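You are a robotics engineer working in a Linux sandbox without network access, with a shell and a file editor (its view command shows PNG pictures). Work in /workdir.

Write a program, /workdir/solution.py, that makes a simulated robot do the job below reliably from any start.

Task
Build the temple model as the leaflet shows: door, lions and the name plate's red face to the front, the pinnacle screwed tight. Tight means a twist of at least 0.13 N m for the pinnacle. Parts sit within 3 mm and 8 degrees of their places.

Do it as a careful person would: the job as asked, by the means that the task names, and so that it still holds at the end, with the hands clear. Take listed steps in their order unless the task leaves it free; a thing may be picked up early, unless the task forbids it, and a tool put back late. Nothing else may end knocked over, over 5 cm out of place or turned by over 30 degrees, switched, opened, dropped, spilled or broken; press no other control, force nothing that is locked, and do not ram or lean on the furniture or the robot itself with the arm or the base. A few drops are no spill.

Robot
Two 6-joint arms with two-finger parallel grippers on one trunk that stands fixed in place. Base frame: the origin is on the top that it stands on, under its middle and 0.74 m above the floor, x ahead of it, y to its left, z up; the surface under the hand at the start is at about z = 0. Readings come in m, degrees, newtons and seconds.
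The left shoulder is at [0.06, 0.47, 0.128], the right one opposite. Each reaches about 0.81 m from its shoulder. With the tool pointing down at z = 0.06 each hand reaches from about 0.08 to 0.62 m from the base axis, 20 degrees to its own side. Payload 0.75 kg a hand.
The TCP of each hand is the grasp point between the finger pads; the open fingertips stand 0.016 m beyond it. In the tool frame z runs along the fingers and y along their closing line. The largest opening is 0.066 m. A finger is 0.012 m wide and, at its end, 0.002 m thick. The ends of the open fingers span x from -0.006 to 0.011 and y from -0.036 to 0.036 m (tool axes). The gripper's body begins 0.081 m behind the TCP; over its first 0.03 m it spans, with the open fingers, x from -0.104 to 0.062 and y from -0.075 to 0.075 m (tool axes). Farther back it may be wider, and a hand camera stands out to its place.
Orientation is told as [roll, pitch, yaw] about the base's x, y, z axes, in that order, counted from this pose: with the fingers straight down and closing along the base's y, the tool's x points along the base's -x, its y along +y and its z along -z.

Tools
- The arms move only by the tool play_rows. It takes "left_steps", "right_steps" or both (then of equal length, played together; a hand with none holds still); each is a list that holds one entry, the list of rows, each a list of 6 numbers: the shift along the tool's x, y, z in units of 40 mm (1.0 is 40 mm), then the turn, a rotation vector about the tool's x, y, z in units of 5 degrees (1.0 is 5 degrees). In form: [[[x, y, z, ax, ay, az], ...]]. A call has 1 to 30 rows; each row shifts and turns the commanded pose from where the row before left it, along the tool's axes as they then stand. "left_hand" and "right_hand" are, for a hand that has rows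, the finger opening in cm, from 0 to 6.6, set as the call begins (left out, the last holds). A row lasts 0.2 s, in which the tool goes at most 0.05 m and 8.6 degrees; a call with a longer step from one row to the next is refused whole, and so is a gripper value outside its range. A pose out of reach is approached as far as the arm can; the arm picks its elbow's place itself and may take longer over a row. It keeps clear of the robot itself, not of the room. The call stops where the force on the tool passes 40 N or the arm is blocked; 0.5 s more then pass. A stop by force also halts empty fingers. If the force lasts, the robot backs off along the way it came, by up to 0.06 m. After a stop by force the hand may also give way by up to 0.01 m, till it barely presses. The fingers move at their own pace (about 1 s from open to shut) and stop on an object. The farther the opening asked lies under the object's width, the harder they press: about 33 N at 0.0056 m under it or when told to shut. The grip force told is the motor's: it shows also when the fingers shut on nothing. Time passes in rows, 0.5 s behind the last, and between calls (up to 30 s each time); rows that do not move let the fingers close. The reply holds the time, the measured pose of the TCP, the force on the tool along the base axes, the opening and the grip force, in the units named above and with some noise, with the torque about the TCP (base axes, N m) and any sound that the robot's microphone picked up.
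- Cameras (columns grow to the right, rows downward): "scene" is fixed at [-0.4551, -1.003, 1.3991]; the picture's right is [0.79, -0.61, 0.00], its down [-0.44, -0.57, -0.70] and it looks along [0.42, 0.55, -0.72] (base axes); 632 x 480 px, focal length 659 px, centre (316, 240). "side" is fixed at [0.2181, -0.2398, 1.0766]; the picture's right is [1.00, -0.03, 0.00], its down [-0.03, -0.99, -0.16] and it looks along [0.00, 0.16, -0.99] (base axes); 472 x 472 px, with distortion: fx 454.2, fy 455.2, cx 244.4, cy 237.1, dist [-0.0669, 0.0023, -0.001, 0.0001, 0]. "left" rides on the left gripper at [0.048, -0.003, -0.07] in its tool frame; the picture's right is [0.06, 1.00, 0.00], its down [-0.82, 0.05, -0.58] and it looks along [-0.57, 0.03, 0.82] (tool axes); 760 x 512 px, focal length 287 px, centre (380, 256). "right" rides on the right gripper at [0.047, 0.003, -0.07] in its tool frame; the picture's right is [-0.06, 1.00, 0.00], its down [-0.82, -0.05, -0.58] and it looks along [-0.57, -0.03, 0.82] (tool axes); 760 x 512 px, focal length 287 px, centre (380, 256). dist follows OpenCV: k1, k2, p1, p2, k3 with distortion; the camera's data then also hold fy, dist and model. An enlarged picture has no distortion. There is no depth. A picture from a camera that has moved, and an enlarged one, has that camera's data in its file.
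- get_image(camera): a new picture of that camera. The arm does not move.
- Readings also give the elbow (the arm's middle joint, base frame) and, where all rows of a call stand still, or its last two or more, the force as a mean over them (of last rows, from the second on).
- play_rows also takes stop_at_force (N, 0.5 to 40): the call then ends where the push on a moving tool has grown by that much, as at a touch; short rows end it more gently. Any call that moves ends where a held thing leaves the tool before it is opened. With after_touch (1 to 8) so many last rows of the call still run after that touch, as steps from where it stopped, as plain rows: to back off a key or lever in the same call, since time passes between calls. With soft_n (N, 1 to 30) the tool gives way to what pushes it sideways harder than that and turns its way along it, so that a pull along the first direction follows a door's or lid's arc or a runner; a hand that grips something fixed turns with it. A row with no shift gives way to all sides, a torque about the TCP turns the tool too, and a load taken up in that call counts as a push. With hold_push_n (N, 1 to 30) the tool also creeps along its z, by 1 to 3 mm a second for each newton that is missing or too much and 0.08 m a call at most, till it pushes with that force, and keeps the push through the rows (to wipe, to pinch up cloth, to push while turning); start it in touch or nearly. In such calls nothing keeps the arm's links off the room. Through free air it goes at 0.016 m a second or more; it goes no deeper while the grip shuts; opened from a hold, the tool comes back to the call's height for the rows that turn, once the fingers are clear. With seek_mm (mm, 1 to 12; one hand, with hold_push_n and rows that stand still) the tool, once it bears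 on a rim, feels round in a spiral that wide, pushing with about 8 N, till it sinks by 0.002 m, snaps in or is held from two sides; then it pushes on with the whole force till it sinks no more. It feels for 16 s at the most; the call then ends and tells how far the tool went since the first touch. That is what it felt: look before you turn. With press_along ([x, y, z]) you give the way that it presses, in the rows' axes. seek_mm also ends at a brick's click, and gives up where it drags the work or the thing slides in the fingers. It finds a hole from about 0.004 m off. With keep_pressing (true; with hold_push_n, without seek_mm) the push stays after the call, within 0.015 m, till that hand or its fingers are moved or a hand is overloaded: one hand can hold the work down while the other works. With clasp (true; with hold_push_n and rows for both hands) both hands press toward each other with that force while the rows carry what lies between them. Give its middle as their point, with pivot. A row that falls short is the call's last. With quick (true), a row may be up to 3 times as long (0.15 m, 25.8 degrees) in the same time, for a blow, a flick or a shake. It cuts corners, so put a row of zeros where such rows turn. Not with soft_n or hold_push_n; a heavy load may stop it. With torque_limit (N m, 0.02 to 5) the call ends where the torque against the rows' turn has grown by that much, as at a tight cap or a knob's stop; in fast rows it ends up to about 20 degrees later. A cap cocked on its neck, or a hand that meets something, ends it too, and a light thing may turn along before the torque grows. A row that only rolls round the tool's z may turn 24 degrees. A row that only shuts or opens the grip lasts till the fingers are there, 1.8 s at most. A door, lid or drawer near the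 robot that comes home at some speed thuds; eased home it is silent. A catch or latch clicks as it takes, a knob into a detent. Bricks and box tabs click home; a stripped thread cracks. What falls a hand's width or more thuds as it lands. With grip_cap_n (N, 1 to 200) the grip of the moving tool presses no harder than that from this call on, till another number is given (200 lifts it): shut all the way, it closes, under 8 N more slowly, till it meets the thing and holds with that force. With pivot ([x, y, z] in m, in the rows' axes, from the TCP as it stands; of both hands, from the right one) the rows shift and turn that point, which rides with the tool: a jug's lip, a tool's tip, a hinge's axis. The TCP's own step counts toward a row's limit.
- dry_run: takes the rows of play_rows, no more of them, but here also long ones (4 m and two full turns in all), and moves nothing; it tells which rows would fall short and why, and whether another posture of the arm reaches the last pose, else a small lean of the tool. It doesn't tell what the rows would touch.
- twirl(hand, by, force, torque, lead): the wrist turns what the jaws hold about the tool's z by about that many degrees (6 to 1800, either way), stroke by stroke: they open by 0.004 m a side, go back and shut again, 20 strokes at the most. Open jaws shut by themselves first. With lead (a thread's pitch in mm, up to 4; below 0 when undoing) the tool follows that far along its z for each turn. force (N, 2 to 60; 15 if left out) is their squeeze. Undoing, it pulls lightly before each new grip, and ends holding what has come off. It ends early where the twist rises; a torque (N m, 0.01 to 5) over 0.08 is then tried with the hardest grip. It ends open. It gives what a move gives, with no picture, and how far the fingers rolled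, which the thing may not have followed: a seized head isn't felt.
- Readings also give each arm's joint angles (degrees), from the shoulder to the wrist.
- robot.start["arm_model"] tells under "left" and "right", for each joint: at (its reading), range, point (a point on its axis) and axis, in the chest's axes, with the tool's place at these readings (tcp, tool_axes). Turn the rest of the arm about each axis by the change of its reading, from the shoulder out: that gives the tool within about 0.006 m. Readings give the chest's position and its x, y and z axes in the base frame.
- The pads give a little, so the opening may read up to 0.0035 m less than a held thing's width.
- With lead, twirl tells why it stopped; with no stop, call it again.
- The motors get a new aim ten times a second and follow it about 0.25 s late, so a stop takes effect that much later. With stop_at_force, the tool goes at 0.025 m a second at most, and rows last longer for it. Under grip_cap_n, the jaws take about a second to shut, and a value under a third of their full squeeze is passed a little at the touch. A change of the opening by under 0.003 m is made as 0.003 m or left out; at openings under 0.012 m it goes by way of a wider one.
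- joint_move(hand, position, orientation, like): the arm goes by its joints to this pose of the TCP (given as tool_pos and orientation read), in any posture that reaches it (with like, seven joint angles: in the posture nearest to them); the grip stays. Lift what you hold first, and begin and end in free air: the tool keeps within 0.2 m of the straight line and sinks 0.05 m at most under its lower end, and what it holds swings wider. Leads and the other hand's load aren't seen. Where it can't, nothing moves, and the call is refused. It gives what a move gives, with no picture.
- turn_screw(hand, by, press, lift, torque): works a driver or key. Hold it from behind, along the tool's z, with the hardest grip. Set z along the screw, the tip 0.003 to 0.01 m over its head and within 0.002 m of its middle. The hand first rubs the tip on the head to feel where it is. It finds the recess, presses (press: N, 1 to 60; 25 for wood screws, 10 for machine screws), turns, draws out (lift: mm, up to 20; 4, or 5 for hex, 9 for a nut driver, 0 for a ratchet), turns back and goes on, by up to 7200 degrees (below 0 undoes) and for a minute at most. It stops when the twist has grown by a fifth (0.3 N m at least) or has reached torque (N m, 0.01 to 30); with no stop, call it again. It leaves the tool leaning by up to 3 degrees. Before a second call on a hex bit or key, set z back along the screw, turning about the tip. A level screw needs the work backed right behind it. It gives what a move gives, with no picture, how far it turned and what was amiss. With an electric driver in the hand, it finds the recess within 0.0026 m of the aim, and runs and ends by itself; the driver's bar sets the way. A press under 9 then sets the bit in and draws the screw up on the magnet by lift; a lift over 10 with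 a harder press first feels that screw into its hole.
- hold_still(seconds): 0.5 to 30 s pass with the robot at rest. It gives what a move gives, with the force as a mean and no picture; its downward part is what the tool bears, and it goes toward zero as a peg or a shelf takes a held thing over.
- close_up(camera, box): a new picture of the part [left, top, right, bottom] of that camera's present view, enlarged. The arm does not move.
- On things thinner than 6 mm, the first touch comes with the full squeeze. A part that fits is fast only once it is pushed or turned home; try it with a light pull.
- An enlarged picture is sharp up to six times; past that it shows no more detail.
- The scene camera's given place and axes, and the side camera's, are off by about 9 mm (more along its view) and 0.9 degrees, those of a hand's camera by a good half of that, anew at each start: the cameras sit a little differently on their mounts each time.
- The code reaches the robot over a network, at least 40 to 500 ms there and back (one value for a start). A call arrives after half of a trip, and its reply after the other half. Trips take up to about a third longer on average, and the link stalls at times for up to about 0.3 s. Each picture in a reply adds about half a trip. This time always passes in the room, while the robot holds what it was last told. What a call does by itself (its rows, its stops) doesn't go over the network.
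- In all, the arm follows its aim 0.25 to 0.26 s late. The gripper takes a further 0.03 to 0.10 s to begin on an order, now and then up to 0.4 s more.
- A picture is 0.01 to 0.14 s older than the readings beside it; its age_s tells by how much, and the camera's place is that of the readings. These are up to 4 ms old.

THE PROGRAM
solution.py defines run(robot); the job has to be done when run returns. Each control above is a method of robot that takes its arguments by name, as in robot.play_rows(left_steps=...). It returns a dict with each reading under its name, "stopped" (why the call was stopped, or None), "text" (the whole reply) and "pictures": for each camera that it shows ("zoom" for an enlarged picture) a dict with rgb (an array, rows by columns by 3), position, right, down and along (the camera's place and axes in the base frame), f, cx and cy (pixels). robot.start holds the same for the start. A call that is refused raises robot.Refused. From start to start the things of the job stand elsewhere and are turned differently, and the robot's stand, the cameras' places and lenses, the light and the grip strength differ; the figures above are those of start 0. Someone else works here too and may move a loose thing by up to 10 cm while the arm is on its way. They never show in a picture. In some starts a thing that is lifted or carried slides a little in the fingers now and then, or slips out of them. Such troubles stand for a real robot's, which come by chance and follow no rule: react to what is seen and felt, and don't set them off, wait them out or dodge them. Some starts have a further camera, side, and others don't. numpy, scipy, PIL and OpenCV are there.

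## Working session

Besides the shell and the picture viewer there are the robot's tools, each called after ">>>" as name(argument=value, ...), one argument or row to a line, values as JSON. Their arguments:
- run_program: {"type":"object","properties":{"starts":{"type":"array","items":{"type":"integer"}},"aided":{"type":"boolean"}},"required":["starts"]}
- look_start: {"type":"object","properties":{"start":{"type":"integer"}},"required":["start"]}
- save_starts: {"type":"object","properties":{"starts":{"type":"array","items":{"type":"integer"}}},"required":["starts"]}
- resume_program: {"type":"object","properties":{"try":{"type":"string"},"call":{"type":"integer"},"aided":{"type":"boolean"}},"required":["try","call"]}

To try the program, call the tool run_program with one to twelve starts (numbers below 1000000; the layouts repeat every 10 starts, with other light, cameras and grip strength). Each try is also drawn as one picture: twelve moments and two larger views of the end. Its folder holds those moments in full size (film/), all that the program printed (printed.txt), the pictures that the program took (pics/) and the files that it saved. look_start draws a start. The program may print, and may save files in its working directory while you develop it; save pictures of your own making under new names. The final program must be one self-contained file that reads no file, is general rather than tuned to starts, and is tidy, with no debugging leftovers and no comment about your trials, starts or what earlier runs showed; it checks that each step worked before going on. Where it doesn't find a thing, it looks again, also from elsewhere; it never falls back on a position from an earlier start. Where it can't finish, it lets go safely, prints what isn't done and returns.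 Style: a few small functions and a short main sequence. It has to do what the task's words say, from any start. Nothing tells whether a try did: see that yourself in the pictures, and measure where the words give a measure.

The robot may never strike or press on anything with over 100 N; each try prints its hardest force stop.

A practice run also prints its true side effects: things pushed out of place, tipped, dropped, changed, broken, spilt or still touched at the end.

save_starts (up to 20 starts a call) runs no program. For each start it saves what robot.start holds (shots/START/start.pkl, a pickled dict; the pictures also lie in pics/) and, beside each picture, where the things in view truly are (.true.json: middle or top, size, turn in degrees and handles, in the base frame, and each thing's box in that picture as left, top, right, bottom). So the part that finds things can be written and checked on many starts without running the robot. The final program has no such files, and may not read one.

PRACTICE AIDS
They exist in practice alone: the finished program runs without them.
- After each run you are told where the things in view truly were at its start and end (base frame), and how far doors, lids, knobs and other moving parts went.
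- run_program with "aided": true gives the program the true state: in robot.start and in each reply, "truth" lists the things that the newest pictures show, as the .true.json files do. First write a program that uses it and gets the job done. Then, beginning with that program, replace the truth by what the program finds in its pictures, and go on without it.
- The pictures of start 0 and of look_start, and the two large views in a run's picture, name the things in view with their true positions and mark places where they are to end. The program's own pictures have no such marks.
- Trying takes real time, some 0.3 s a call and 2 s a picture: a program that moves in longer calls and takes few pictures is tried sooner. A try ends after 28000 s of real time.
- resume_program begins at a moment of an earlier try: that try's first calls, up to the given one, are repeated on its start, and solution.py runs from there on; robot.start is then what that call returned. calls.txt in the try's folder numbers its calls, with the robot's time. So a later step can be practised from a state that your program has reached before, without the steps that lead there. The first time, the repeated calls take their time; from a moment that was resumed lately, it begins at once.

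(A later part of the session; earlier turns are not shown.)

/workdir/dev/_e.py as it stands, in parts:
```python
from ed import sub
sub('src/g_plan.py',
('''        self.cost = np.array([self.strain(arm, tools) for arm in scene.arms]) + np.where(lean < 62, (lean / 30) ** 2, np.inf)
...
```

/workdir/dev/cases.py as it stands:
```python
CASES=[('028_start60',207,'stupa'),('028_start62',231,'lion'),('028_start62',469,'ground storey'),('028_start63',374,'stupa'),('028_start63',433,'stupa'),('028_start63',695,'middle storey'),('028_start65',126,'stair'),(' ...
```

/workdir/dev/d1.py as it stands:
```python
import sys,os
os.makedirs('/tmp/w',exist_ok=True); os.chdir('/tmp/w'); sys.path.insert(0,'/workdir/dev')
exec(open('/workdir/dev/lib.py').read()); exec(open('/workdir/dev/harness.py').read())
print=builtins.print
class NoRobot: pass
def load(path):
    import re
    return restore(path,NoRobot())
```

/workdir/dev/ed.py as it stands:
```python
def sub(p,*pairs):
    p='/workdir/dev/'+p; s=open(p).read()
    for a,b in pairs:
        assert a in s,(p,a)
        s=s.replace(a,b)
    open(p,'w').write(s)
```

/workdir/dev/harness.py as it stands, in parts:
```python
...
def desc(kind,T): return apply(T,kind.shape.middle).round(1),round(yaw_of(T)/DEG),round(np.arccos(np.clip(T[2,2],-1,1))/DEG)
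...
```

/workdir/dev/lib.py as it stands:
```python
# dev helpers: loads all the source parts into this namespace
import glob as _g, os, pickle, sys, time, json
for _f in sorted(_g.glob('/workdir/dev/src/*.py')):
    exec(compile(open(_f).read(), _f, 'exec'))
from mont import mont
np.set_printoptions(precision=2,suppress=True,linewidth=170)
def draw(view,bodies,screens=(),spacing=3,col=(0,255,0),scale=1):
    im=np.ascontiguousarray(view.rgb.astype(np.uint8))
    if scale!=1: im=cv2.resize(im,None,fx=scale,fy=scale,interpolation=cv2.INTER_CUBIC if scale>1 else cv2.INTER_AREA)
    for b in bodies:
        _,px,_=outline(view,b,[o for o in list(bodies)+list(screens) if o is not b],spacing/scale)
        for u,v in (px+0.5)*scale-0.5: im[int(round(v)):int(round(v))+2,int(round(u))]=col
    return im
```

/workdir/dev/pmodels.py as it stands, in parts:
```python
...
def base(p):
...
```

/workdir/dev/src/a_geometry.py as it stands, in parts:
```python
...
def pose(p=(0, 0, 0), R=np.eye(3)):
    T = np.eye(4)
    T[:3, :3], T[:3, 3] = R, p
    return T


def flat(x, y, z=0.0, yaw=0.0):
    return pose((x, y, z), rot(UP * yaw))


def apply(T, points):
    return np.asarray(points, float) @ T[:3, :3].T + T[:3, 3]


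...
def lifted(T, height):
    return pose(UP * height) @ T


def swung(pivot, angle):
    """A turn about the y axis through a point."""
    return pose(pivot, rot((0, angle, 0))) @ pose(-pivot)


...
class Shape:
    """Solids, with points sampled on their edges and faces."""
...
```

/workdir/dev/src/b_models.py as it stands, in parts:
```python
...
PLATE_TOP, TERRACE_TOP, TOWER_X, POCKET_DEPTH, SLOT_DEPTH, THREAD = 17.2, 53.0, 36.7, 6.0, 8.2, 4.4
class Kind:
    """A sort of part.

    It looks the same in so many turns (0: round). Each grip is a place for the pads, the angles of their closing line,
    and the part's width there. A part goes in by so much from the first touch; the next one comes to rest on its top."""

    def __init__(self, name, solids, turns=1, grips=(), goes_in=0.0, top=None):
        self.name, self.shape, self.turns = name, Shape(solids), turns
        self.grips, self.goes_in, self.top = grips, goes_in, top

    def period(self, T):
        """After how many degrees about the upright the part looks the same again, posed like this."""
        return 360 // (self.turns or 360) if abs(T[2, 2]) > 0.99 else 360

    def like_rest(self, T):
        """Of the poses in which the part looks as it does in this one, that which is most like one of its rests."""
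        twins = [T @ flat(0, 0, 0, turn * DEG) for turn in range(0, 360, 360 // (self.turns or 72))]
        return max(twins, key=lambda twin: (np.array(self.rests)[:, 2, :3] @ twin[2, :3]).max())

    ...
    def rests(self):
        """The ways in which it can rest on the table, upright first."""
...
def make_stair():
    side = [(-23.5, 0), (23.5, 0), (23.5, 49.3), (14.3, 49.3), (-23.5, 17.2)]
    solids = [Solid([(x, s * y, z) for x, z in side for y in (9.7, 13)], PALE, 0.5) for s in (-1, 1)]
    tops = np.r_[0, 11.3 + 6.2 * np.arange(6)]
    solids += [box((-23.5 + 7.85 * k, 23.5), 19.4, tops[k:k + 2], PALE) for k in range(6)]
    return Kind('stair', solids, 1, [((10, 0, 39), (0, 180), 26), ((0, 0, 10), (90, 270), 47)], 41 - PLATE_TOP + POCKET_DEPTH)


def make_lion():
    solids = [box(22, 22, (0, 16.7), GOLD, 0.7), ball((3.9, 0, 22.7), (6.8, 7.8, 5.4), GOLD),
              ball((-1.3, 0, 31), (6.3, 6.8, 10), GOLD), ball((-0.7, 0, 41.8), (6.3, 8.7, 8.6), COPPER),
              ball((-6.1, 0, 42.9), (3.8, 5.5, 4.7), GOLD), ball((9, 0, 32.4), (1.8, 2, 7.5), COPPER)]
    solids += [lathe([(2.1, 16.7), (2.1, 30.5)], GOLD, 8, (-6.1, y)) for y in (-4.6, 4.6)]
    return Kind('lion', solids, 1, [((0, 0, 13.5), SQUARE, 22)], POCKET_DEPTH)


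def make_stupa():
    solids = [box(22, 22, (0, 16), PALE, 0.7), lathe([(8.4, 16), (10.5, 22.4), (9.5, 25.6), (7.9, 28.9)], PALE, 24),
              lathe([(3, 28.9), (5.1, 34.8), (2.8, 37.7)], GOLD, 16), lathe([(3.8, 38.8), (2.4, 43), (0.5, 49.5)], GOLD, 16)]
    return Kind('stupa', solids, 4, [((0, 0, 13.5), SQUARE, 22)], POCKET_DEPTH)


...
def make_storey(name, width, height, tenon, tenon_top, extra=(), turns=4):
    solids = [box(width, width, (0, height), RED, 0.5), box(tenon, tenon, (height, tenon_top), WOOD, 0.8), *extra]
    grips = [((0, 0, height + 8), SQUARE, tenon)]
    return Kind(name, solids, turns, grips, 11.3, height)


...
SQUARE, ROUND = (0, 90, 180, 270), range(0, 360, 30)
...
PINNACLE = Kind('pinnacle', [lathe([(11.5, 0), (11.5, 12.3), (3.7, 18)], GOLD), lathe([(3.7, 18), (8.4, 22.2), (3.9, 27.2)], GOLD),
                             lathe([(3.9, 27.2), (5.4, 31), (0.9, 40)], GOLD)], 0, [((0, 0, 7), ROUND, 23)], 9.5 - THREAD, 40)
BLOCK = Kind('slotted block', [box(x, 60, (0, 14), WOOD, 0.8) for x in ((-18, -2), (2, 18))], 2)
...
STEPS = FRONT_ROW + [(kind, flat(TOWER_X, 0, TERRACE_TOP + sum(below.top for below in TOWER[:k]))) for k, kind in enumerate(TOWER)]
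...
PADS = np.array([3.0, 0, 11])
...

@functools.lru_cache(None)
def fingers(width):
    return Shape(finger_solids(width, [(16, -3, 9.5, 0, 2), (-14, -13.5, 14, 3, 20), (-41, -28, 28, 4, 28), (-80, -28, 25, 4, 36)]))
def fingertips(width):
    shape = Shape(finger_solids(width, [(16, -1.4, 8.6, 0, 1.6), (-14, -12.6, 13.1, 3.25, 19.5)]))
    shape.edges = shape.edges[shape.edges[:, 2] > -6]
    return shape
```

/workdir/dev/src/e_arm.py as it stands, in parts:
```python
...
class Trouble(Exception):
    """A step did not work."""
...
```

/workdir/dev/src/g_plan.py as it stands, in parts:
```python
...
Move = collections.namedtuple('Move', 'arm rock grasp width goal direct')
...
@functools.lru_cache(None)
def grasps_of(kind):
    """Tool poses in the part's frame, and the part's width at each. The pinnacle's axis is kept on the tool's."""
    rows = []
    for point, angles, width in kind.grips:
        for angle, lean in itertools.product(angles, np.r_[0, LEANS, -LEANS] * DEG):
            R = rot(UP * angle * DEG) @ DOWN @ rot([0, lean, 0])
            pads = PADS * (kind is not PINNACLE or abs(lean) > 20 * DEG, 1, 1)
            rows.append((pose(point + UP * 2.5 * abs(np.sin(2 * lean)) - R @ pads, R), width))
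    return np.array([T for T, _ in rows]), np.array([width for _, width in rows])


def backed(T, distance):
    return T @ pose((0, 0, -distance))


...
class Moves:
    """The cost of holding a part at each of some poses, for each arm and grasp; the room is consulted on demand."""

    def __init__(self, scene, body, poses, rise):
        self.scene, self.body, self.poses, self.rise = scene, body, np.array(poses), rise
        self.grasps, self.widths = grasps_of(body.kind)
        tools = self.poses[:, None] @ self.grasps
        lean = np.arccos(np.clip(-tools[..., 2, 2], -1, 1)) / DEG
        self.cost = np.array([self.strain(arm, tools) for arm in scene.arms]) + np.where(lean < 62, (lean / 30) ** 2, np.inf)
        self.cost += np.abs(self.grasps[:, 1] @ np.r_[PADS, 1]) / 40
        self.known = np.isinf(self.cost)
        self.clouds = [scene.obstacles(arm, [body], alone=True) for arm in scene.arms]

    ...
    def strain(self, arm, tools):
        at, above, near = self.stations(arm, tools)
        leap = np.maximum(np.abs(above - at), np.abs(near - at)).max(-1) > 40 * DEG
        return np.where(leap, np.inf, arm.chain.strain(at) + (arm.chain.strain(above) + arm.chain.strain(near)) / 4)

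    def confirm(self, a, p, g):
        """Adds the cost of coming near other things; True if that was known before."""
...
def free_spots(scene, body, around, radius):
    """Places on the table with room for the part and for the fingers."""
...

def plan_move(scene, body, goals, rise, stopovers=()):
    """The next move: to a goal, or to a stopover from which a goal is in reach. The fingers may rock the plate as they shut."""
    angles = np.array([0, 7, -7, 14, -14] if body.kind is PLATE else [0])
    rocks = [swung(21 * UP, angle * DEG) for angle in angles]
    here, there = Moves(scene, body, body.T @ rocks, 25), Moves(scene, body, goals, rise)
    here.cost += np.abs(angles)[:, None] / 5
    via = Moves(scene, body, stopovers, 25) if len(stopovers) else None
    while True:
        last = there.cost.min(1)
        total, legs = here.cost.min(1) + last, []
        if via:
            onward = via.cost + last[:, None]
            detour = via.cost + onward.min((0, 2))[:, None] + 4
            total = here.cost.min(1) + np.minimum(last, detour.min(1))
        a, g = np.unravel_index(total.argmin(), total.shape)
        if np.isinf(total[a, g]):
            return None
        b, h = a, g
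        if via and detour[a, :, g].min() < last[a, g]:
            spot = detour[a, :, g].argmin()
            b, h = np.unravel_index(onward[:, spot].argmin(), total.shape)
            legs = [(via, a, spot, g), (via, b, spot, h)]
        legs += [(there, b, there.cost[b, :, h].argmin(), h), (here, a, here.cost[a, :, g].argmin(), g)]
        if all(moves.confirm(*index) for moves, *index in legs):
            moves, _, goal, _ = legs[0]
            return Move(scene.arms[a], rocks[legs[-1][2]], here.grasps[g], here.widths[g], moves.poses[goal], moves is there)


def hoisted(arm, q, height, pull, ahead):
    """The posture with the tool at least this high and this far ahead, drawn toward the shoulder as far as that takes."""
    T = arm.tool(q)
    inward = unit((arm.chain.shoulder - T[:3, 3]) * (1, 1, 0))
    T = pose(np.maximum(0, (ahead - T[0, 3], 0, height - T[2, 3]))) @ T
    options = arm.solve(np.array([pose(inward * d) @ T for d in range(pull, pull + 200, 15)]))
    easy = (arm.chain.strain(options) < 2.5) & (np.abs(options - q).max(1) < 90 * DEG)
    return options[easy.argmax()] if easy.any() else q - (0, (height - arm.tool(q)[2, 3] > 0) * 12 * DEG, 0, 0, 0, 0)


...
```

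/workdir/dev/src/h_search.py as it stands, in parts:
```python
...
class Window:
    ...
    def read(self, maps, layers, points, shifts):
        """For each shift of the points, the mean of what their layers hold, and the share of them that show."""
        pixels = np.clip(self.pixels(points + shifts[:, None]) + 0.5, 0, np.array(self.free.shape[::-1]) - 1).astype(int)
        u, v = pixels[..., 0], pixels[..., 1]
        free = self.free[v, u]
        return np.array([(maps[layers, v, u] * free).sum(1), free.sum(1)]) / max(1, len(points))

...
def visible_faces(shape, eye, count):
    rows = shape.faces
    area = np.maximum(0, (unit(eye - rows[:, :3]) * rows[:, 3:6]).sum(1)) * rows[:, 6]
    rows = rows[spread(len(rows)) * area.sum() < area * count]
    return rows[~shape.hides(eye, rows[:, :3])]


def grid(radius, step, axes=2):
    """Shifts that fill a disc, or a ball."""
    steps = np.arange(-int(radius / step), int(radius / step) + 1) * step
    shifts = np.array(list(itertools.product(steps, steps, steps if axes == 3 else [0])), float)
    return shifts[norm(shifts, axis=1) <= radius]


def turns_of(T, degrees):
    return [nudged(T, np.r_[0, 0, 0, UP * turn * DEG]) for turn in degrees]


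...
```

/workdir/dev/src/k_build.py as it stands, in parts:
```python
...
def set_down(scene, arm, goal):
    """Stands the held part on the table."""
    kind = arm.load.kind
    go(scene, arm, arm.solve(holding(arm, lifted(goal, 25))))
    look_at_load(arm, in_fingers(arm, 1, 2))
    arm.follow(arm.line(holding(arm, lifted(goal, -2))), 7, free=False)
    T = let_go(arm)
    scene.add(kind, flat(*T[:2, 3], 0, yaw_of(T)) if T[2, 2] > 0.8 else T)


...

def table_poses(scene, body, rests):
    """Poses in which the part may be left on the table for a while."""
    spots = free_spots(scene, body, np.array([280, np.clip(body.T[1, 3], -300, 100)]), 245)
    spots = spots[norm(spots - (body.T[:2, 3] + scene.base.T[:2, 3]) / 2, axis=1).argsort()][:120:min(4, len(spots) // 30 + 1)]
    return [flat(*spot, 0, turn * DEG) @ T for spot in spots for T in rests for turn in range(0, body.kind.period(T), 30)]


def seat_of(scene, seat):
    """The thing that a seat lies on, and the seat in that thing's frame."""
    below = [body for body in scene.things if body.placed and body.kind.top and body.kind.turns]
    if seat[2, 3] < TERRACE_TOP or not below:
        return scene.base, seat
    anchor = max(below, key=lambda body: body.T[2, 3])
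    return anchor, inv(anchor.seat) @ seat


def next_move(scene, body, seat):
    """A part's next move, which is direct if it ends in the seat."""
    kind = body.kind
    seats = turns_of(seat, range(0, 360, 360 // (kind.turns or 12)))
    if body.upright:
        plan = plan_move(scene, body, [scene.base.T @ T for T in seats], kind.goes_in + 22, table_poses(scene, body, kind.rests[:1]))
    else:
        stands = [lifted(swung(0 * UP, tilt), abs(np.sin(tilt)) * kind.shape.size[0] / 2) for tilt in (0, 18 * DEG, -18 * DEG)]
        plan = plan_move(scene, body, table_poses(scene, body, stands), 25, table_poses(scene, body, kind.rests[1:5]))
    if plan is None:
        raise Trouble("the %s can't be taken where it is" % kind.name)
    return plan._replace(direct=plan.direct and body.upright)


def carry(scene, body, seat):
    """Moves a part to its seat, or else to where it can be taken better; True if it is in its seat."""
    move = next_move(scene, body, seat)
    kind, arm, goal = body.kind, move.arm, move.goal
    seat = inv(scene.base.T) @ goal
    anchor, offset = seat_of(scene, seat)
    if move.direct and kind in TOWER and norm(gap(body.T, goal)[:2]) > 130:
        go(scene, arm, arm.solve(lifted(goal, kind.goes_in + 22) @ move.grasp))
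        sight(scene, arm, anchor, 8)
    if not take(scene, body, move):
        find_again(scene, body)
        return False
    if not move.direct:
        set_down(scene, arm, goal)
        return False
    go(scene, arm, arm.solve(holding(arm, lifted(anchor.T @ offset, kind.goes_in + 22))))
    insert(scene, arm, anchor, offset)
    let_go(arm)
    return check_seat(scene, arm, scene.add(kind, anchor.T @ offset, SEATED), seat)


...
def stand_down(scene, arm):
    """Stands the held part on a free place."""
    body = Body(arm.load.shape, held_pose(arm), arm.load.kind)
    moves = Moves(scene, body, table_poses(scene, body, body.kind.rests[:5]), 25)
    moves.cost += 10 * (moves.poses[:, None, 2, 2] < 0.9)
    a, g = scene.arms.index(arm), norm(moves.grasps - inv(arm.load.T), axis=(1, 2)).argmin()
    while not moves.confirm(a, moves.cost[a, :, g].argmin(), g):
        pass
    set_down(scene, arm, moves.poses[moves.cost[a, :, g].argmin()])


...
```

View /workdir/dev/m.png

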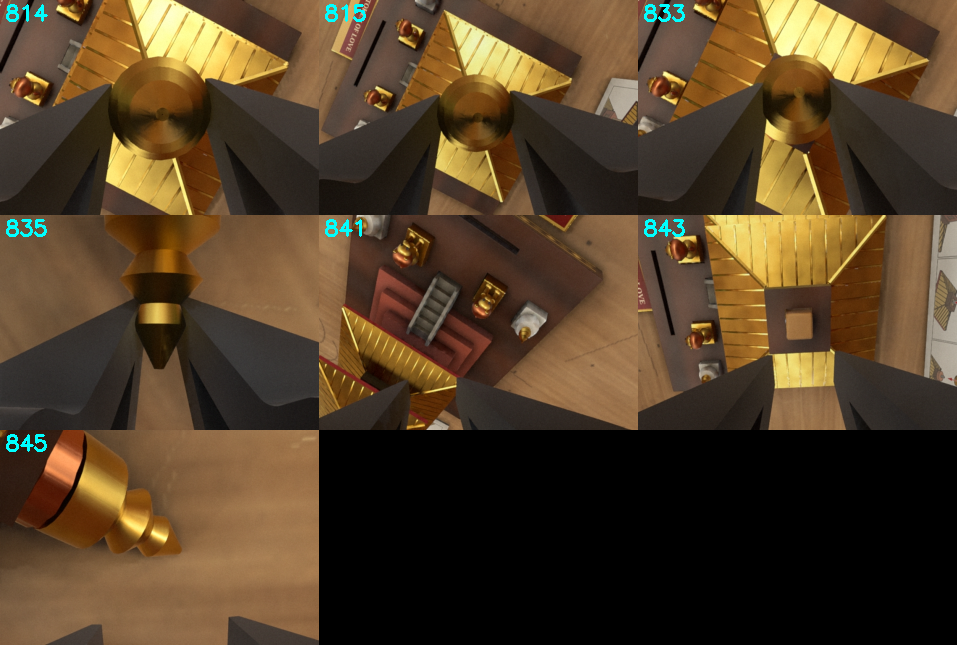

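```bash
cd /workdir/dev && export OMP_NUM_THREADS=1 OPENBLAS_NUM_THREADS=1 && python - <<'E'
from ed import sub
sub('src/b_models.py',
("""    and the part's width there. A part goes in by so much from the first touch; the next one comes to rest on its top.\"\"\"

    def __init__(self, name, solids, turns=1, grips=(), goes_in=0.0, top=None):
        self.name, self.shape, self.turns = name, Shape(solids), turns
        self.grips, self.goes_in, self.top = grips, goes_in, top
""","""    and the part's width there; spare grips only serve to get it out of a corner. A part goes in by so much from the
    first touch; the next one comes to rest on its top.\"\"\"

    def __init__(self, name, solids, turns=1, grips=(), goes_in=0.0, top=None, spare=()):
        self.name, self.shape, self.turns = name, Shape(solids), turns
        self.grips, self.spare, self.goes_in, self.top = grips, [*grips, *spare], goes_in, top
"""),
("""    return Kind('stair', solids, 1, [((10, 0, 39), (0, 180), 26), ((0, 0, 10), (90, 270), 47)], 41 - PLATE_TOP + POCKET_DEPTH)
""","""    grips = [((10, 0, 39), (0, 180), 26), ((0, 0, 10), (90, 270), 47)]
    spare = [((x, 0, z), (0, 180), 26) for x, z in ((-13, 10), (0, 10), (13, 10), (0, 24), (13, 24))]
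    return Kind('stair', solids, 1, grips, 41 - PLATE_TOP + POCKET_DEPTH, spare=spare)
"""),
("""    return Kind('lion', solids, 1, [((0, 0, 13.5), SQUARE, 22)], POCKET_DEPTH)""",
"""    spare = [((0, 0, 5), SQUARE, 22), ((-1.5, 0, 42), ROUND, 16.5)]
    return Kind('lion', solids, 1, [((0, 0, 13.5), SQUARE, 22)], POCKET_DEPTH, spare=spare)"""),
("""    return Kind('stupa', solids, 4, [((0, 0, 13.5), SQUARE, 22)], POCKET_DEPTH)""",
"""    spare = [((0, 0, 5), SQUARE, 22), ((0, 0, 23), ROUND, 21), ((0, 0, 35), ROUND, 10.2)]
    return Kind('stupa', solids, 4, [((0, 0, 13.5), SQUARE, 22)], POCKET_DEPTH, spare=spare)"""),
("""    grips = [((0, 0, height + 8), SQUARE, tenon)]
    return Kind(name, solids, turns, grips, 11.3, height)""",
"""    spare = [((0, 0, height / 2), SQUARE, width), ((0, 0, tenon_top - 7), SQUARE, tenon)]
    return Kind(name, solids, turns, [((0, 0, height + 8), SQUARE, tenon)], 11.3, height, spare)"""),
("""0, [((0, 0, 7), ROUND, 23)], 9.5 - THREAD, 40)""","""
                0, [((0, 0, 7), ROUND, 23)], 9.5 - THREAD, 40, [((0, 0, 22), ROUND, 16.8)])"""))
sub('src/b_models.py',("GOLD)], \n","GOLD)],\n"))
sub('src/g_plan.py',
("""@functools.lru_cache(None)
def grasps_of(kind):""","""def grasps_of(kind):"""),
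("""    return np.array([T for T, _ in rows]), np.array([width for _, width in rows])
""","""    return rows


def spare_grasps(kind):
    \"\"\"Grasps from all round, and on flat sides also with the very fingertips.\"\"\"
    rows = []
    for point, angles, width in kind.spare:
        for angle, lean, shallow in itertools.product(angles, range(0, 360, 15), {0, (width / 2 - 2) * (angles is not ROUND)}):
            R = rot(UP * angle * DEG) @ DOWN @ rot([0, lean * DEG, 0])
            rows.append((backed(pose(point - R @ PADS, R), shallow), width))
    return rows
"""),
("""    def __init__(self, scene, body, poses, rise):
        self.scene, self.body, self.poses, self.rise = scene, body, np.array(poses), rise
        self.grasps, self.widths = grasps_of(body.kind)
        tools = self.poses[:, None] @ self.grasps
        lean = np.arccos(np.clip(-tools[..., 2, 2], -1, 1)) / DEG
        self.cost = np.array([self.strain(arm, tools) for arm in scene.arms]) + np.where(lean < 62, (lean / 30) ** 2, np.inf)
        self.cost += np.abs(self.grasps[:, 1] @ np.r_[PADS, 1]) / 40
""","""    def __init__(self, scene, body, grasps, poses, rise=25):
        self.scene, self.body, self.poses, self.rise = scene, body, np.array(poses), rise
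        self.grasps, self.widths = map(np.array, zip(*grasps))
        lean = np.arccos(np.clip(-self.poses[:, 2, :3] @ self.grasps[:, :3, 2].T, -1, 1)) / DEG
        p, g = np.nonzero(lean < 62)
        self.cost = np.full((2, *lean.shape), np.inf)
        self.cost[:, p, g] = [self.strain(arm, self.poses[p] @ self.grasps[g]) for arm in scene.arms]
        self.cost += (lean / 30) ** 2 + norm(self.grasps[:, :3] @ np.r_[PADS, 1] - body.kind.grips[0][0], axis=1) / 40
"""),
("def plan_move(scene, body, goals, rise, stopovers=()):","def plan_move(scene, body, grasps, goals, rise, stopovers=()):"),
("Moves(scene, body, body.T @ rocks, 25), Moves(scene, body, goals, rise)","Moves(scene, body, grasps, body.T @ rocks), Moves(scene, body, grasps, goals, rise)"),
("Moves(scene, body, stopovers, 25)","Moves(scene, body, grasps, stopovers)"))
s=open('src/k_build.py').read()
a=s.index('def next_move'); b=s.index('def carry')
s=s[:a]+'''def next_move(scene, body, seat):
    """A part's next move, which is direct if it ends in the seat. With no seat, it is only stood out of the way."""
    kind, grasps, direct = body.kind, grasps_of(body.kind), body.upright and seat is not None
    if direct:
        seats = scene.base.T @ turns_of(seat, range(0, 360, 360 // (kind.turns or 12)))
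        plan = plan_move(scene, body, grasps, seats, kind.goes_in + 22, table_poses(scene, body, kind.rests[:1]))
    else:
        stands = [lifted(swung(0 * UP, tilt), abs(np.sin(tilt)) * kind.shape.size[0] / 2) for tilt in (0, 18 * DEG, -18 * DEG)]
        plan = plan_move(scene, body, grasps, table_poses(scene, body, stands), 25, table_poses(scene, body, kind.rests[:5]))
    if plan is None:
        rest = max(kind.rests[:5], key=lambda T: T[2, :3] @ body.T[2, :3])
        plan, direct = plan_move(scene, body, spare_grasps(kind), table_poses(scene, body, [rest]), 25), False
    if plan is None:
        raise Trouble("the %s can't be taken where it is" % kind.name)
    return plan._replace(direct=plan.direct and direct)


'''+s[b:]
open('src/k_build.py','w').write(s)
sub('src/k_build.py',("""    moves = Moves(scene, body, table_poses(scene, body, body.kind.rests[:5]), 25)
    moves.cost += 10 * (moves.poses[:, None, 2, 2] < 0.9)
    a, g = scene.arms.index(arm), norm(moves.grasps - inv(arm.load.T), axis=(1, 2)).argmin()
    while not moves.confirm(a, moves.cost[a, :, g].argmin(), g):
        pass
    set_down(scene, arm, moves.poses[moves.cost[a, :, g].argmin()])
""","""    moves = Moves(scene, body, [(inv(arm.load.taken), arm.load.width)], table_poses(scene, body, body.kind.rests[:5]))
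    moves.cost += 10 * (moves.poses[:, None, 2, 2] < 0.9)
    a = scene.arms.index(arm)
    while not moves.confirm(a, moves.cost[a].argmin(), 0):
        pass
    set_down(scene, arm, moves.poses[moves.cost[a].argmin()])
"""))
E
cat > why.py <<'E'
exec(open('/workdir/dev/d1.py').read()); exec(open('/workdir/dev/cases.py').read())
for d,n,name in CASES:
    if 'plate' in name: continue
    S=load(f'/workdir/runs/{d}/ck_{n}.pkl')
    bs=[b for b in S.things if b.kind.name==name and not b.upright]
    if not bs: continue
    b=min(bs,key=lambda b:(b.placed,norm(b.middle-S.base.middle))); b.T=b.kind.like_rest(b.T); t=time.time()
    try:
        m=next_move(S,b,STEPS[0][1]); r=(m.arm.hand,'pads',apply(m.grasp,PADS).round(),'w',m.width,'lean',round(np.arccos(-(b.T@m.grasp)[2,2])/DEG),desc(b.kind,m.goal))
    except Trouble as e: r=e
    print(d,name,desc(b.kind,b.T),r,round(time.time()-t,1))
E
python why.py | sed 's/np.[a-z]*64//g; s/array//g'
```

```text
028_start60 stupa (([63.3, 78.1, 10.8]), 39, 89) ('left', 'pads', ([ 0.,  0., 35.]), 'w', (10.2), 'lean', 44, (([99.6,  1.7, 11. ]), -30, 90)) 92.7
028_start62 ground storey (([ 351.7, -152.7,   62.2]), -164, 164) ('right', 'pads', ([ 0.,  0., 21.]), 'w', (54.2), 'lean', 29, (([347.7,  19. ,  27.1]), 180, 90)) 11.9
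028_start63 stupa (([275. , -95.4,  30.2]), -123, 86) ('right', 'pads', ([-0., -9.,  3.]), 'w', (22.0), 'lean', 19, (([240.4,  11. ,  11. ]), 30, 90)) 22.3
028_start63 stupa (([275.9, -19.1,  11.1]), 52, 90) ('left', 'pads', ([ 0.,  0., 35.]), 'w', (10.2), 'lean', 15, (([237. ,  25.6,  11. ]), 60, 90)) 27.5
028_start63 middle storey (([350.5, -10.4,  21. ]), 133, 90) ('left', 'pads', ([ 0.,  0., 11.]), 'w', (42.2), 'lean', 0, (([335. ,  46.1,  21.1]), 0, 90)) 44.7
028_start65 stair (([219.1, -39. ,  27.5]), -26, 140) ('left', 'pads', ([18., -0., 31.]), 'w', (26), 'lean', 5, (([154.9, -21.2,   9.5]), 60, 140)) 6.9
028_start65 lion (([171.8,  -6.8,  10.7]), 39, 89) ('right', 'pads', ([-2.,  0., 42.]), 'w', (16.5), 'lean', 1, (([158. ,   9.2,  10.6]), -120, 92)) 14.3
028_start66 stair (([ 253.1, -145.6,   27.1]), -13, 140) ('right', 'pads', ([18., -0., 31.]), 'w', (26), 'lean', 5, (([ 154.7, -184.3,    9.5]), 0, 140)) 4.9
028_start67 ground storey (([530.3, 100. ,  26. ]), -143, 90) ('left', 'pads', ([ 0.,  0., 21.]), 'w', (54.2), 'lean', 15, (([414. , 118.6,  27.1]), 120, 90)) 14.8
```

```bash
cd /workdir/dev && export OMP_NUM_THREADS=1 OPENBLAS_NUM_THREADS=1 && python - <<'E'
from ed import sub
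s=open('src/g_plan.py').read()
a=s.index('def spare_grasps'); b=s.index('def backed')
s=s[:a]+s[b:]
a=s.index('def plan_move'); b=s.index('def hoisted')
s=s[:a]+'''def spare_grasps(scene, body):
    """A few grasps for which there is room: from any side, and on flat faces also with the very fingertips."""
    rows, clear = [], []
    for point, angles, width in body.kind.spare:
        for angle, lean, shallow in itertools.product(angles, range(0, 360, 15), {0, (width / 2 - 2) * (angles is not ROUND)}):
            R = rot(UP * angle * DEG) @ DOWN @ rot([0, lean * DEG, 0])
            rows.append((backed(pose(point - R @ PADS, R), shallow), width))
    here = Moves(scene, body, rows, [body.T])
    while len(clear) < 16 and np.isfinite(here.cost.min()):
        a, _, g = np.unravel_index(here.cost.argmin(), here.cost.shape)
        if here.confirm(a, 0, g):
            clear.append(rows[g])
            here.cost[..., g] = np.inf
    return clear


def plan_move(scene, body, goals, rise, stopovers, spare):
    """The next move: to a goal, or to a stopover from which a goal is in reach. The fingers may rock the plate as they shut."""
    angles = np.array([0, 7, -7, 14, -14] if body.kind is PLATE else [0])
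    rocks, grasps = [swung(21 * UP, angle * DEG) for angle in angles], grasps_of(body.kind) + spare
    here, via, there = (Moves(scene, body, grasps, *poses) for poses in ([body.T @ rocks], [stopovers], [goals, rise]))
    here.cost += np.abs(angles)[:, None] / 5
    there.cost[..., len(grasps) - len(spare):] = np.inf
    while True:
        last = there.cost.min(1)
        onward = via.cost + last[:, None]
        detour = via.cost + onward.min((0, 2))[:, None] + 4
        total = here.cost.min(1) + np.minimum(last, detour.min(1))
        a, g = b, h = np.unravel_index(total.argmin(), total.shape)
        if np.isinf(total[a, g]):
            return None
        legs = [(here, a, here.cost[a, :, g].argmin(), g)]
        if detour[a, :, g].min() < last[a, g]:
            spot = detour[a, :, g].argmin()
            b, h = np.unravel_index(onward[:, spot].argmin(), total.shape)
            legs += [(via, a, spot, g), (via, b, spot, h)]
        legs.append((there, b, there.cost[b, :, h].argmin(), h))
        if all(moves.confirm(*index) for moves, *index in legs):
            moves, _, goal, _ = legs[1]
            return Move(scene.arms[a], rocks[legs[0][2]], *grasps[g], moves.poses[goal], moves is there)


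'''+s[b:]
open('src/g_plan.py','w').write(s)
s=open('src/k_build.py').read()
a=s.index('def next_move'); b=s.index('def carry')
s=s[:a]+'''def next_move(scene, body, seat):
    """A part's next move, which is direct if it ends in the seat. With no seat, it is only stood out of the way."""
    kind, direct = body.kind, body.upright and seat is not None
    if direct:
        goals, rise = scene.base.T @ turns_of(seat, range(0, 360, 360 // (kind.turns or 12))), kind.goes_in + 22
    else:
        stands = [lifted(swung(0 * UP, tilt), abs(np.sin(tilt)) * kind.shape.size[0] / 2) for tilt in (0, 18 * DEG, -18 * DEG)]
        goals, rise = table_poses(scene, body, stands), 25
    options = scene, body, goals, rise, table_poses(scene, body, kind.rests[:1 if body.upright else 5])
    plan = plan_move(*options, []) or plan_move(*options, spare_grasps(scene, body))
    if plan is None:
        raise Trouble("the %s can't be taken where it is" % kind.name)
    return plan._replace(direct=plan.direct and direct)


'''+s[b:]
open('src/k_build.py','w').write(s)
E
python why.py | sed 's/np.[a-z]*64//g; s/array//g'
```

```text
028_start60 stupa (([63.3, 78.1, 10.8]), 39, 89) ('left', 'pads', ([ 0.,  0., 35.]), 'w', 10.2, 'lean', 44, (([155. , 143.7,  24.8]), 60, 0)) 3.1
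028_start62 ground storey (([ 351.7, -152.7,   62.2]), -164, 164) ('right', 'pads', ([13., -0., -1.]), 'w', 54.2, 'lean', 14, (([234. ,  55.4,  27.1]), -30, 90)) 3.2
028_start63 stupa (([275. , -95.4,  30.2]), -123, 86) ('right', 'pads', ([-0., -9.,  3.]), 'w', 22, 'lean', 19, (([ 117. , -121.6,   11. ]), 120, 90)) 4.9
028_start63 stupa (([275.9, -19.1,  11.1]), 52, 90) ('right', 'pads', ([ 0.,  0., 23.]), 'w', 21, 'lean', 45, (([ 125. , -189. ,   24.8]), 30, 0)) 5.0
028_start63 middle storey (([350.5, -10.4,  21. ]), 133, 90) ('left', 'pads', ([ 0.,  0., 11.]), 'w', 42.2, 'lean', 0, (([335. ,  46.1,  21.1]), 0, 90)) 2.4
028_start65 stair (([219.1, -39. ,  27.5]), -26, 140) the stair can't be taken where it is 0.8
028_start65 lion (([171.8,  -6.8,  10.7]), 39, 89) ('right', 'pads', ([-2.,  0., 42.]), 'w', 16.5, 'lean', 1, (([158. ,   9.2,  10.6]), -120, 92)) 4.4
028_start66 stair (([ 253.1, -145.6,   27.1]), -13, 140) the stair can't be taken where it is 1.1
028_start67 ground storey (([530.3, 100. ,  26. ]), -143, 90) ('left', 'pads', ([ 0.,  0., 21.]), 'w', 54.2, 'lean', 15, (([414. , 118.6,  27.1]), 120, 90)) 1.6
```

```bash
cd /workdir/dev && export OMP_NUM_THREADS=1 OPENBLAS_NUM_THREADS=1 && python - <<'E'
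from ed import sub
sub('src/k_build.py',("""        stands = [lifted(swung(0 * UP, tilt), abs(np.sin(tilt)) * kind.shape.size[0] / 2) for tilt in (0, 18 * DEG, -18 * DEG)]
        goals, rise = table_poses(scene, body, stands), 25
""","""        tilts = np.array([0, 18, -18] + [-40] * (kind is STAIR)) * DEG
        stands = [swung(np.sign([tilt, 0, 0]) * kind.shape.size / 2, tilt) for tilt in tilts]
        goals, rise = table_poses(scene, body, stands), 25
"""),("if T[2, 2] > 0.8 else T","if T[2, 2] > 0.7 else T"))
E
python why.py | sed 's/np.[a-z]*64//g; s/array//g' | grep stair; cat src/d_kin.py | sed -n 1,68p
```

```text
028_start65 stair (([219.1, -39. ,  27.5]), -26, 140) the stair can't be taken where it is 14.6
028_start66 stair (([ 253.1, -145.6,   27.1]), -13, 140) the stair can't be taken where it is 7.7


# ---------------------------------------------------------------- kinematics

DOWN = np.diag([-1.0, 1, -1])
MOVING = [0, 1, 3, 4, 5, 6]


class Chain:
    """One arm's geometry; the left arm's angles are mirrored so that both share the formulas."""

    def __init__(self, start, hand):
        model = start['arm_model'][hand]
        points = np.array(model['point'])[MOVING] * 1000
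        self.sign = np.where([1, 0, 0, 1, 0, 1], np.sign(model['axis'][0][2]), 1.0)
        self.limits = np.sort(np.array(model['range'])[MOVING] * self.sign[:, None] * DEG)
        self.shoulder = np.array(start['chest position']) * 1000 + points[1]
        upper = points[2] - points[1]
        self.upper, self.fore = norm(upper), norm(points[4] - points[2])
        self.tool = norm(np.array(model['tcp']) * 1000 - points[4])
        self.bend = np.arctan2(upper @ np.cross(model['axis'][1], UP), upper[2]) - model['at'][1] * DEG

    def frames(self, q):
        """Points on the six axes, the axes, and the tool's pose."""
        R, p, points, axes = np.eye(3), self.shoulder, [], []
        upper = self.upper * np.array([np.sin(self.bend), 0, np.cos(self.bend)])
        links = (0 * UP, upper, 0 * UP, self.fore * UP, 0 * UP, self.tool * UP)
        for angle, axis, link in zip(q, np.eye(3)[[2, 1, 1, 2, 1, 2]], links):
            points.append(p)
            axes.append(R @ axis)
            R = R @ rot(axis * angle)
            p = p + R @ link
        return np.array(points), np.array(axes), pose(p, R)

    def forward(self, q):
        return self.frames(q)[2]

    def jacobian(self, q, point=(0, 0, 0)):
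        points, axes, T = self.frames(q)
        return np.c_[np.cross(axes, apply(T, point) - points), axes].T

    def refine(self, q, T):
        """Angles near q that give the pose more exactly."""
        weight = np.array([1, 1, 1, 100, 100, 100])
        J = self.jacobian(q) * weight[:, None]
        return q + np.linalg.solve(J.T @ J + 10 * np.eye(6), J.T @ (gap(T, self.forward(q)) * weight))

    def inverse(self, T):
        """Angles with the elbow up, for one pose or an array of them; out of reach the arm is straight."""
        x, y, z = np.moveaxis(T[..., :3, 3] - self.tool * T[..., :3, 2] - self.shoulder, -1, 0)
        span = np.clip(np.sqrt(x * x + y * y + z * z), 50, self.upper + self.fore - 0.001)
        lean, waist = np.arctan2(np.hypot(x, y), z), np.arctan2(y, x)
        upper = lean - np.arccos((span ** 2 + self.upper ** 2 - self.fore ** 2) / (2 * span * self.upper))
        fore = lean + np.arccos((span ** 2 + self.fore ** 2 - self.upper ** 2) / (2 * span * self.fore))
        cw, sw, cf, sf = np.cos(waist), np.sin(waist), np.cos(fore), np.sin(fore)
        axes = np.array([[cw * cf, sw * cf, -sf], [-sw, cw, 0 * cw], [cw * sf, sw * sf, cf]])
        R = np.einsum('ij...,...jk->ik...', axes, T[..., :3, :3])
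        return np.stack([waist, upper - self.bend, fore - upper + self.bend, np.arctan2(R[1, 2], R[0, 2]),
                         np.arccos(np.clip(R[2, 2], -1, 1)), np.arctan2(R[2, 1], -R[2, 0])], -1)

    def levers(self, q):
        """Gravity's lever on each joint (m)."""
        _, shoulder, elbow, roll, pitch, _ = np.moveaxis(q, -1, 0)
        sf, cf, zero = np.sin(shoulder + elbow), np.cos(shoulder + elbow), 0 * roll
        return np.stack([zero, self.upper * np.sin(shoulder + self.bend) + self.fore * sf, self.fore * sf,
                         -self.tool * sf * np.sin(pitch) * np.sin(roll),
                         self.tool * (cf * np.sin(pitch) + sf * np.cos(pitch) * np.cos(roll)), zero], -1) / 1000
```

```bash
cd /workdir/dev && export OMP_NUM_THREADS=1 OPENBLAS_NUM_THREADS=1 && python - <<'E'
from ed import sub
sub('src/g_plan.py',("""            here.cost[..., g] = np.inf
""","""            here.cost[..., norm(here.grasps[:, :3, :3] - rows[g][0][:3, :3], axis=(1, 2)) < 0.1] = np.inf
"""),
("def plan_move(scene, body, goals, rise, stopovers, spare):","def plan_move(scene, body, goals, seated, spare):"),
("""    here, via, there = (Moves(scene, body, grasps, *poses) for poses in ([body.T @ rocks], [stopovers], [goals, rise]))
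    here.cost += np.abs(angles)[:, None] / 5
    there.cost[..., len(grasps) - len(spare):] = np.inf
""","""    here = Moves(scene, body, grasps, body.T @ rocks)
    via = Moves(scene, body, grasps, table_poses(scene, body, body.kind.rests[:1 if body.upright else 5]))
    there = Moves(scene, body, grasps, goals, body.kind.goes_in + 22 if seated else 25)
    here.cost += np.abs(angles)[:, None] / 5
    there.cost[..., len(grasps) - len(spare):] += np.inf if seated else 1
"""),("moves is there)","seated and moves is there)"),
("def spare_grasps(","""def table_poses(scene, body, rests):
    \"\"\"Poses in which the part may be left on the table for a while.\"\"\"
    spots = free_spots(scene, body, np.array([280, np.clip(body.T[1, 3], -300, 100)]), 245)
    spots = spots[norm(spots - (body.T[:2, 3] + scene.base.T[:2, 3]) / 2, axis=1).argsort()][:120:min(4, len(spots) // 30 + 1)]
    return [flat(*spot, 0, turn * DEG) @ T for spot in spots for T in rests for turn in range(0, body.kind.period(T), 30)]


def spare_grasps("""))
s=open('src/k_build.py').read()
a=s.index('def table_poses'); b=s.index('def seat_of'); s=s[:a]+s[b:]
a=s.index('def next_move'); b=s.index('def carry')
s=s[:a]+'''def next_move(scene, body, seat):
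    """A part's next move, which is direct if it ends in the seat. With no seat, it is only stood out of the way."""
    kind, seated = body.kind, body.upright and seat is not None
    if seated:
        goals = scene.base.T @ turns_of(seat, range(0, 360, 360 // (kind.turns or 12)))
    else:
        tilts = np.array([0, 18, -18] + [-40] * (kind is STAIR)) * DEG
        goals = table_poses(scene, body, [swung(np.sign([tilt, 0, 0]) * kind.shape.size / 2, tilt) for tilt in tilts])
    move = plan_move(scene, body, goals, seated, []) or plan_move(scene, body, goals, seated, spare_grasps(scene, body))
    if move is None:
        raise Trouble("the %s can't be taken where it is" % kind.name)
    return move


'''+s[b:]
open('src/k_build.py','w').write(s)
E
python why.py | sed 's/np.[a-z]*64//g; s/array//g'
```

```text
028_start60 stupa (([63.3, 78.1, 10.8]), 39, 89) ('left', 'pads', ([ 0.,  0., 35.]), 'w', 10.2, 'lean', 44, (([155. , 143.7,  24.8]), 60, 0)) 3.4
028_start62 ground storey (([ 351.7, -152.7,   62.2]), -164, 164) ('right', 'pads', ([ 0.,  0., 21.]), 'w', 54.2, 'lean', 29, (([286. ,  55.3,  27.1]), -150, 90)) 2.1
028_start63 stupa (([275. , -95.4,  30.2]), -123, 86) ('right', 'pads', ([-0., -9.,  3.]), 'w', 22, 'lean', 19, (([ 117. , -121.6,   11. ]), 120, 90)) 5.3
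028_start63 stupa (([275.9, -19.1,  11.1]), 52, 90) ('right', 'pads', ([ 0.,  0., 23.]), 'w', 21, 'lean', 45, (([485. ,  -9. ,  24.8]), 0, 0)) 5.2
028_start63 middle storey (([350.5, -10.4,  21. ]), 133, 90) ('left', 'pads', ([ 0.,  0., 11.]), 'w', 42.2, 'lean', 0, (([335. ,  46.1,  21.1]), 0, 90)) 2.8
028_start65 stair (([219.1, -39. ,  27.5]), -26, 140) the stair can't be taken where it is 17.6
028_start65 lion (([171.8,  -6.8,  10.7]), 39, 89) ('left', 'pads', ([-2.,  0., 42.]), 'w', 16.5, 'lean', 14, (([176.7,  94. ,  27.3]), 0, 18)) 4.7
028_start66 stair (([ 253.1, -145.6,   27.1]), -13, 140) the stair can't be taken where it is 9.7
028_start67 ground storey (([530.3, 100. ,  26. ]), -143, 90) ('left', 'pads', ([ 0.,  0., 21.]), 'w', 54.2, 'lean', 15, (([414. , 118.6,  27.1]), 120, 90)) 2.0
```

```bash
cd /workdir/dev && export OMP_NUM_THREADS=1 OPENBLAS_NUM_THREADS=1 && cat > w2.py <<'E'
exec(open('/workdir/dev/d1.py').read())
S=load('/workdir/runs/028_start66/ck_118.pkl'); b=next(b for b in S.things if b.kind is STAIR)
sp=spare_grasps(S,b)
for T,w in sp: print(apply(T,PADS).round(),T[:3,2].round(2),T[:3,0].round(2),round(np.arccos(-(b.T@T)[2,2])/DEG))
for tilt in (-40,-18):
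  goals=table_poses(S,b,[swung(np.array([-23.5,0,0]),tilt*DEG)])
  th=Moves(S,b,sp,goals); print(tilt,np.isfinite(th.cost).sum((0,1)))
E
python w2.py
```

```text
[10.  0. 39.] [-0.5   0.    0.87] [0.87 0.   0.5 ] 10
[10.  0. 39.] [-0.5   0.    0.87] [-0.87  0.   -0.5 ] 10
[18. -0. 31.] [-0.71  0.    0.71] [-0.71  0.   -0.71] 5
[18.  0. 31.] [-0.71  0.    0.71] [0.71 0.   0.71] 5
[20. -0. 33.] [-0.87  0.    0.5 ] [-0.5   0.   -0.87] 20
[20.  0. 34.] [-0.87  0.    0.5 ] [0.5  0.   0.87] 20
[13.  0. 28.] [-0.26  0.    0.97] [0.97 0.   0.26] 25
[13. -0. 28.] [-0.26  0.    0.97] [-0.97  0.   -0.26] 25
[21. -0. 36.] [-0.97  0.    0.26] [-0.26  0.   -0.97] 35
[24.  0.  7.] [-0.97  0.    0.26] [0.26 0.   0.97] 35
[13.  0. -1.] [-0.  0.  1.] [1. 0. 0.] 40
-40 [0 0 0 0 0 0 0 0 0 0 0]
-18 [0 0 0 0 0 0 0 0 0 0 0]
```

```bash
cd /workdir/dev && export OMP_NUM_THREADS=1 OPENBLAS_NUM_THREADS=1 && python - <<'E'
from ed import sub
sub('src/b_models.py',("grips = [((10, 0, 39), (0, 180), 26), ((0, 0, 10), (90, 270), 47)]","grips = [((10, 0, 39), (0, 180), 26), ((13, 0, 15), (0, 180), 26), ((0, 0, 10), (90, 270), 47)]"),
("((-13, 10), (0, 10), (13, 10), (0, 24), (13, 24))","((-13, 10), (0, 10), (0, 24))"))
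E
python why.py | sed 's/np.[a-z]*64//g; s/array//g' | grep stair
```

```text
028_start65 stair (([219.1, -39. ,  27.5]), -26, 140) ('left', 'pads', ([13.,  0., 16.]), 'w', 26, 'lean', 33, (([155.1,   9.3,   9.5]), -120, 140)) 4.5
028_start66 stair (([ 253.1, -145.6,   27.1]), -13, 140) ('right', 'pads', ([13.,  0., 16.]), 'w', 26, 'lean', 33, (([ 154.7, -184.3,    9.5]), 0, 140)) 4.4
```

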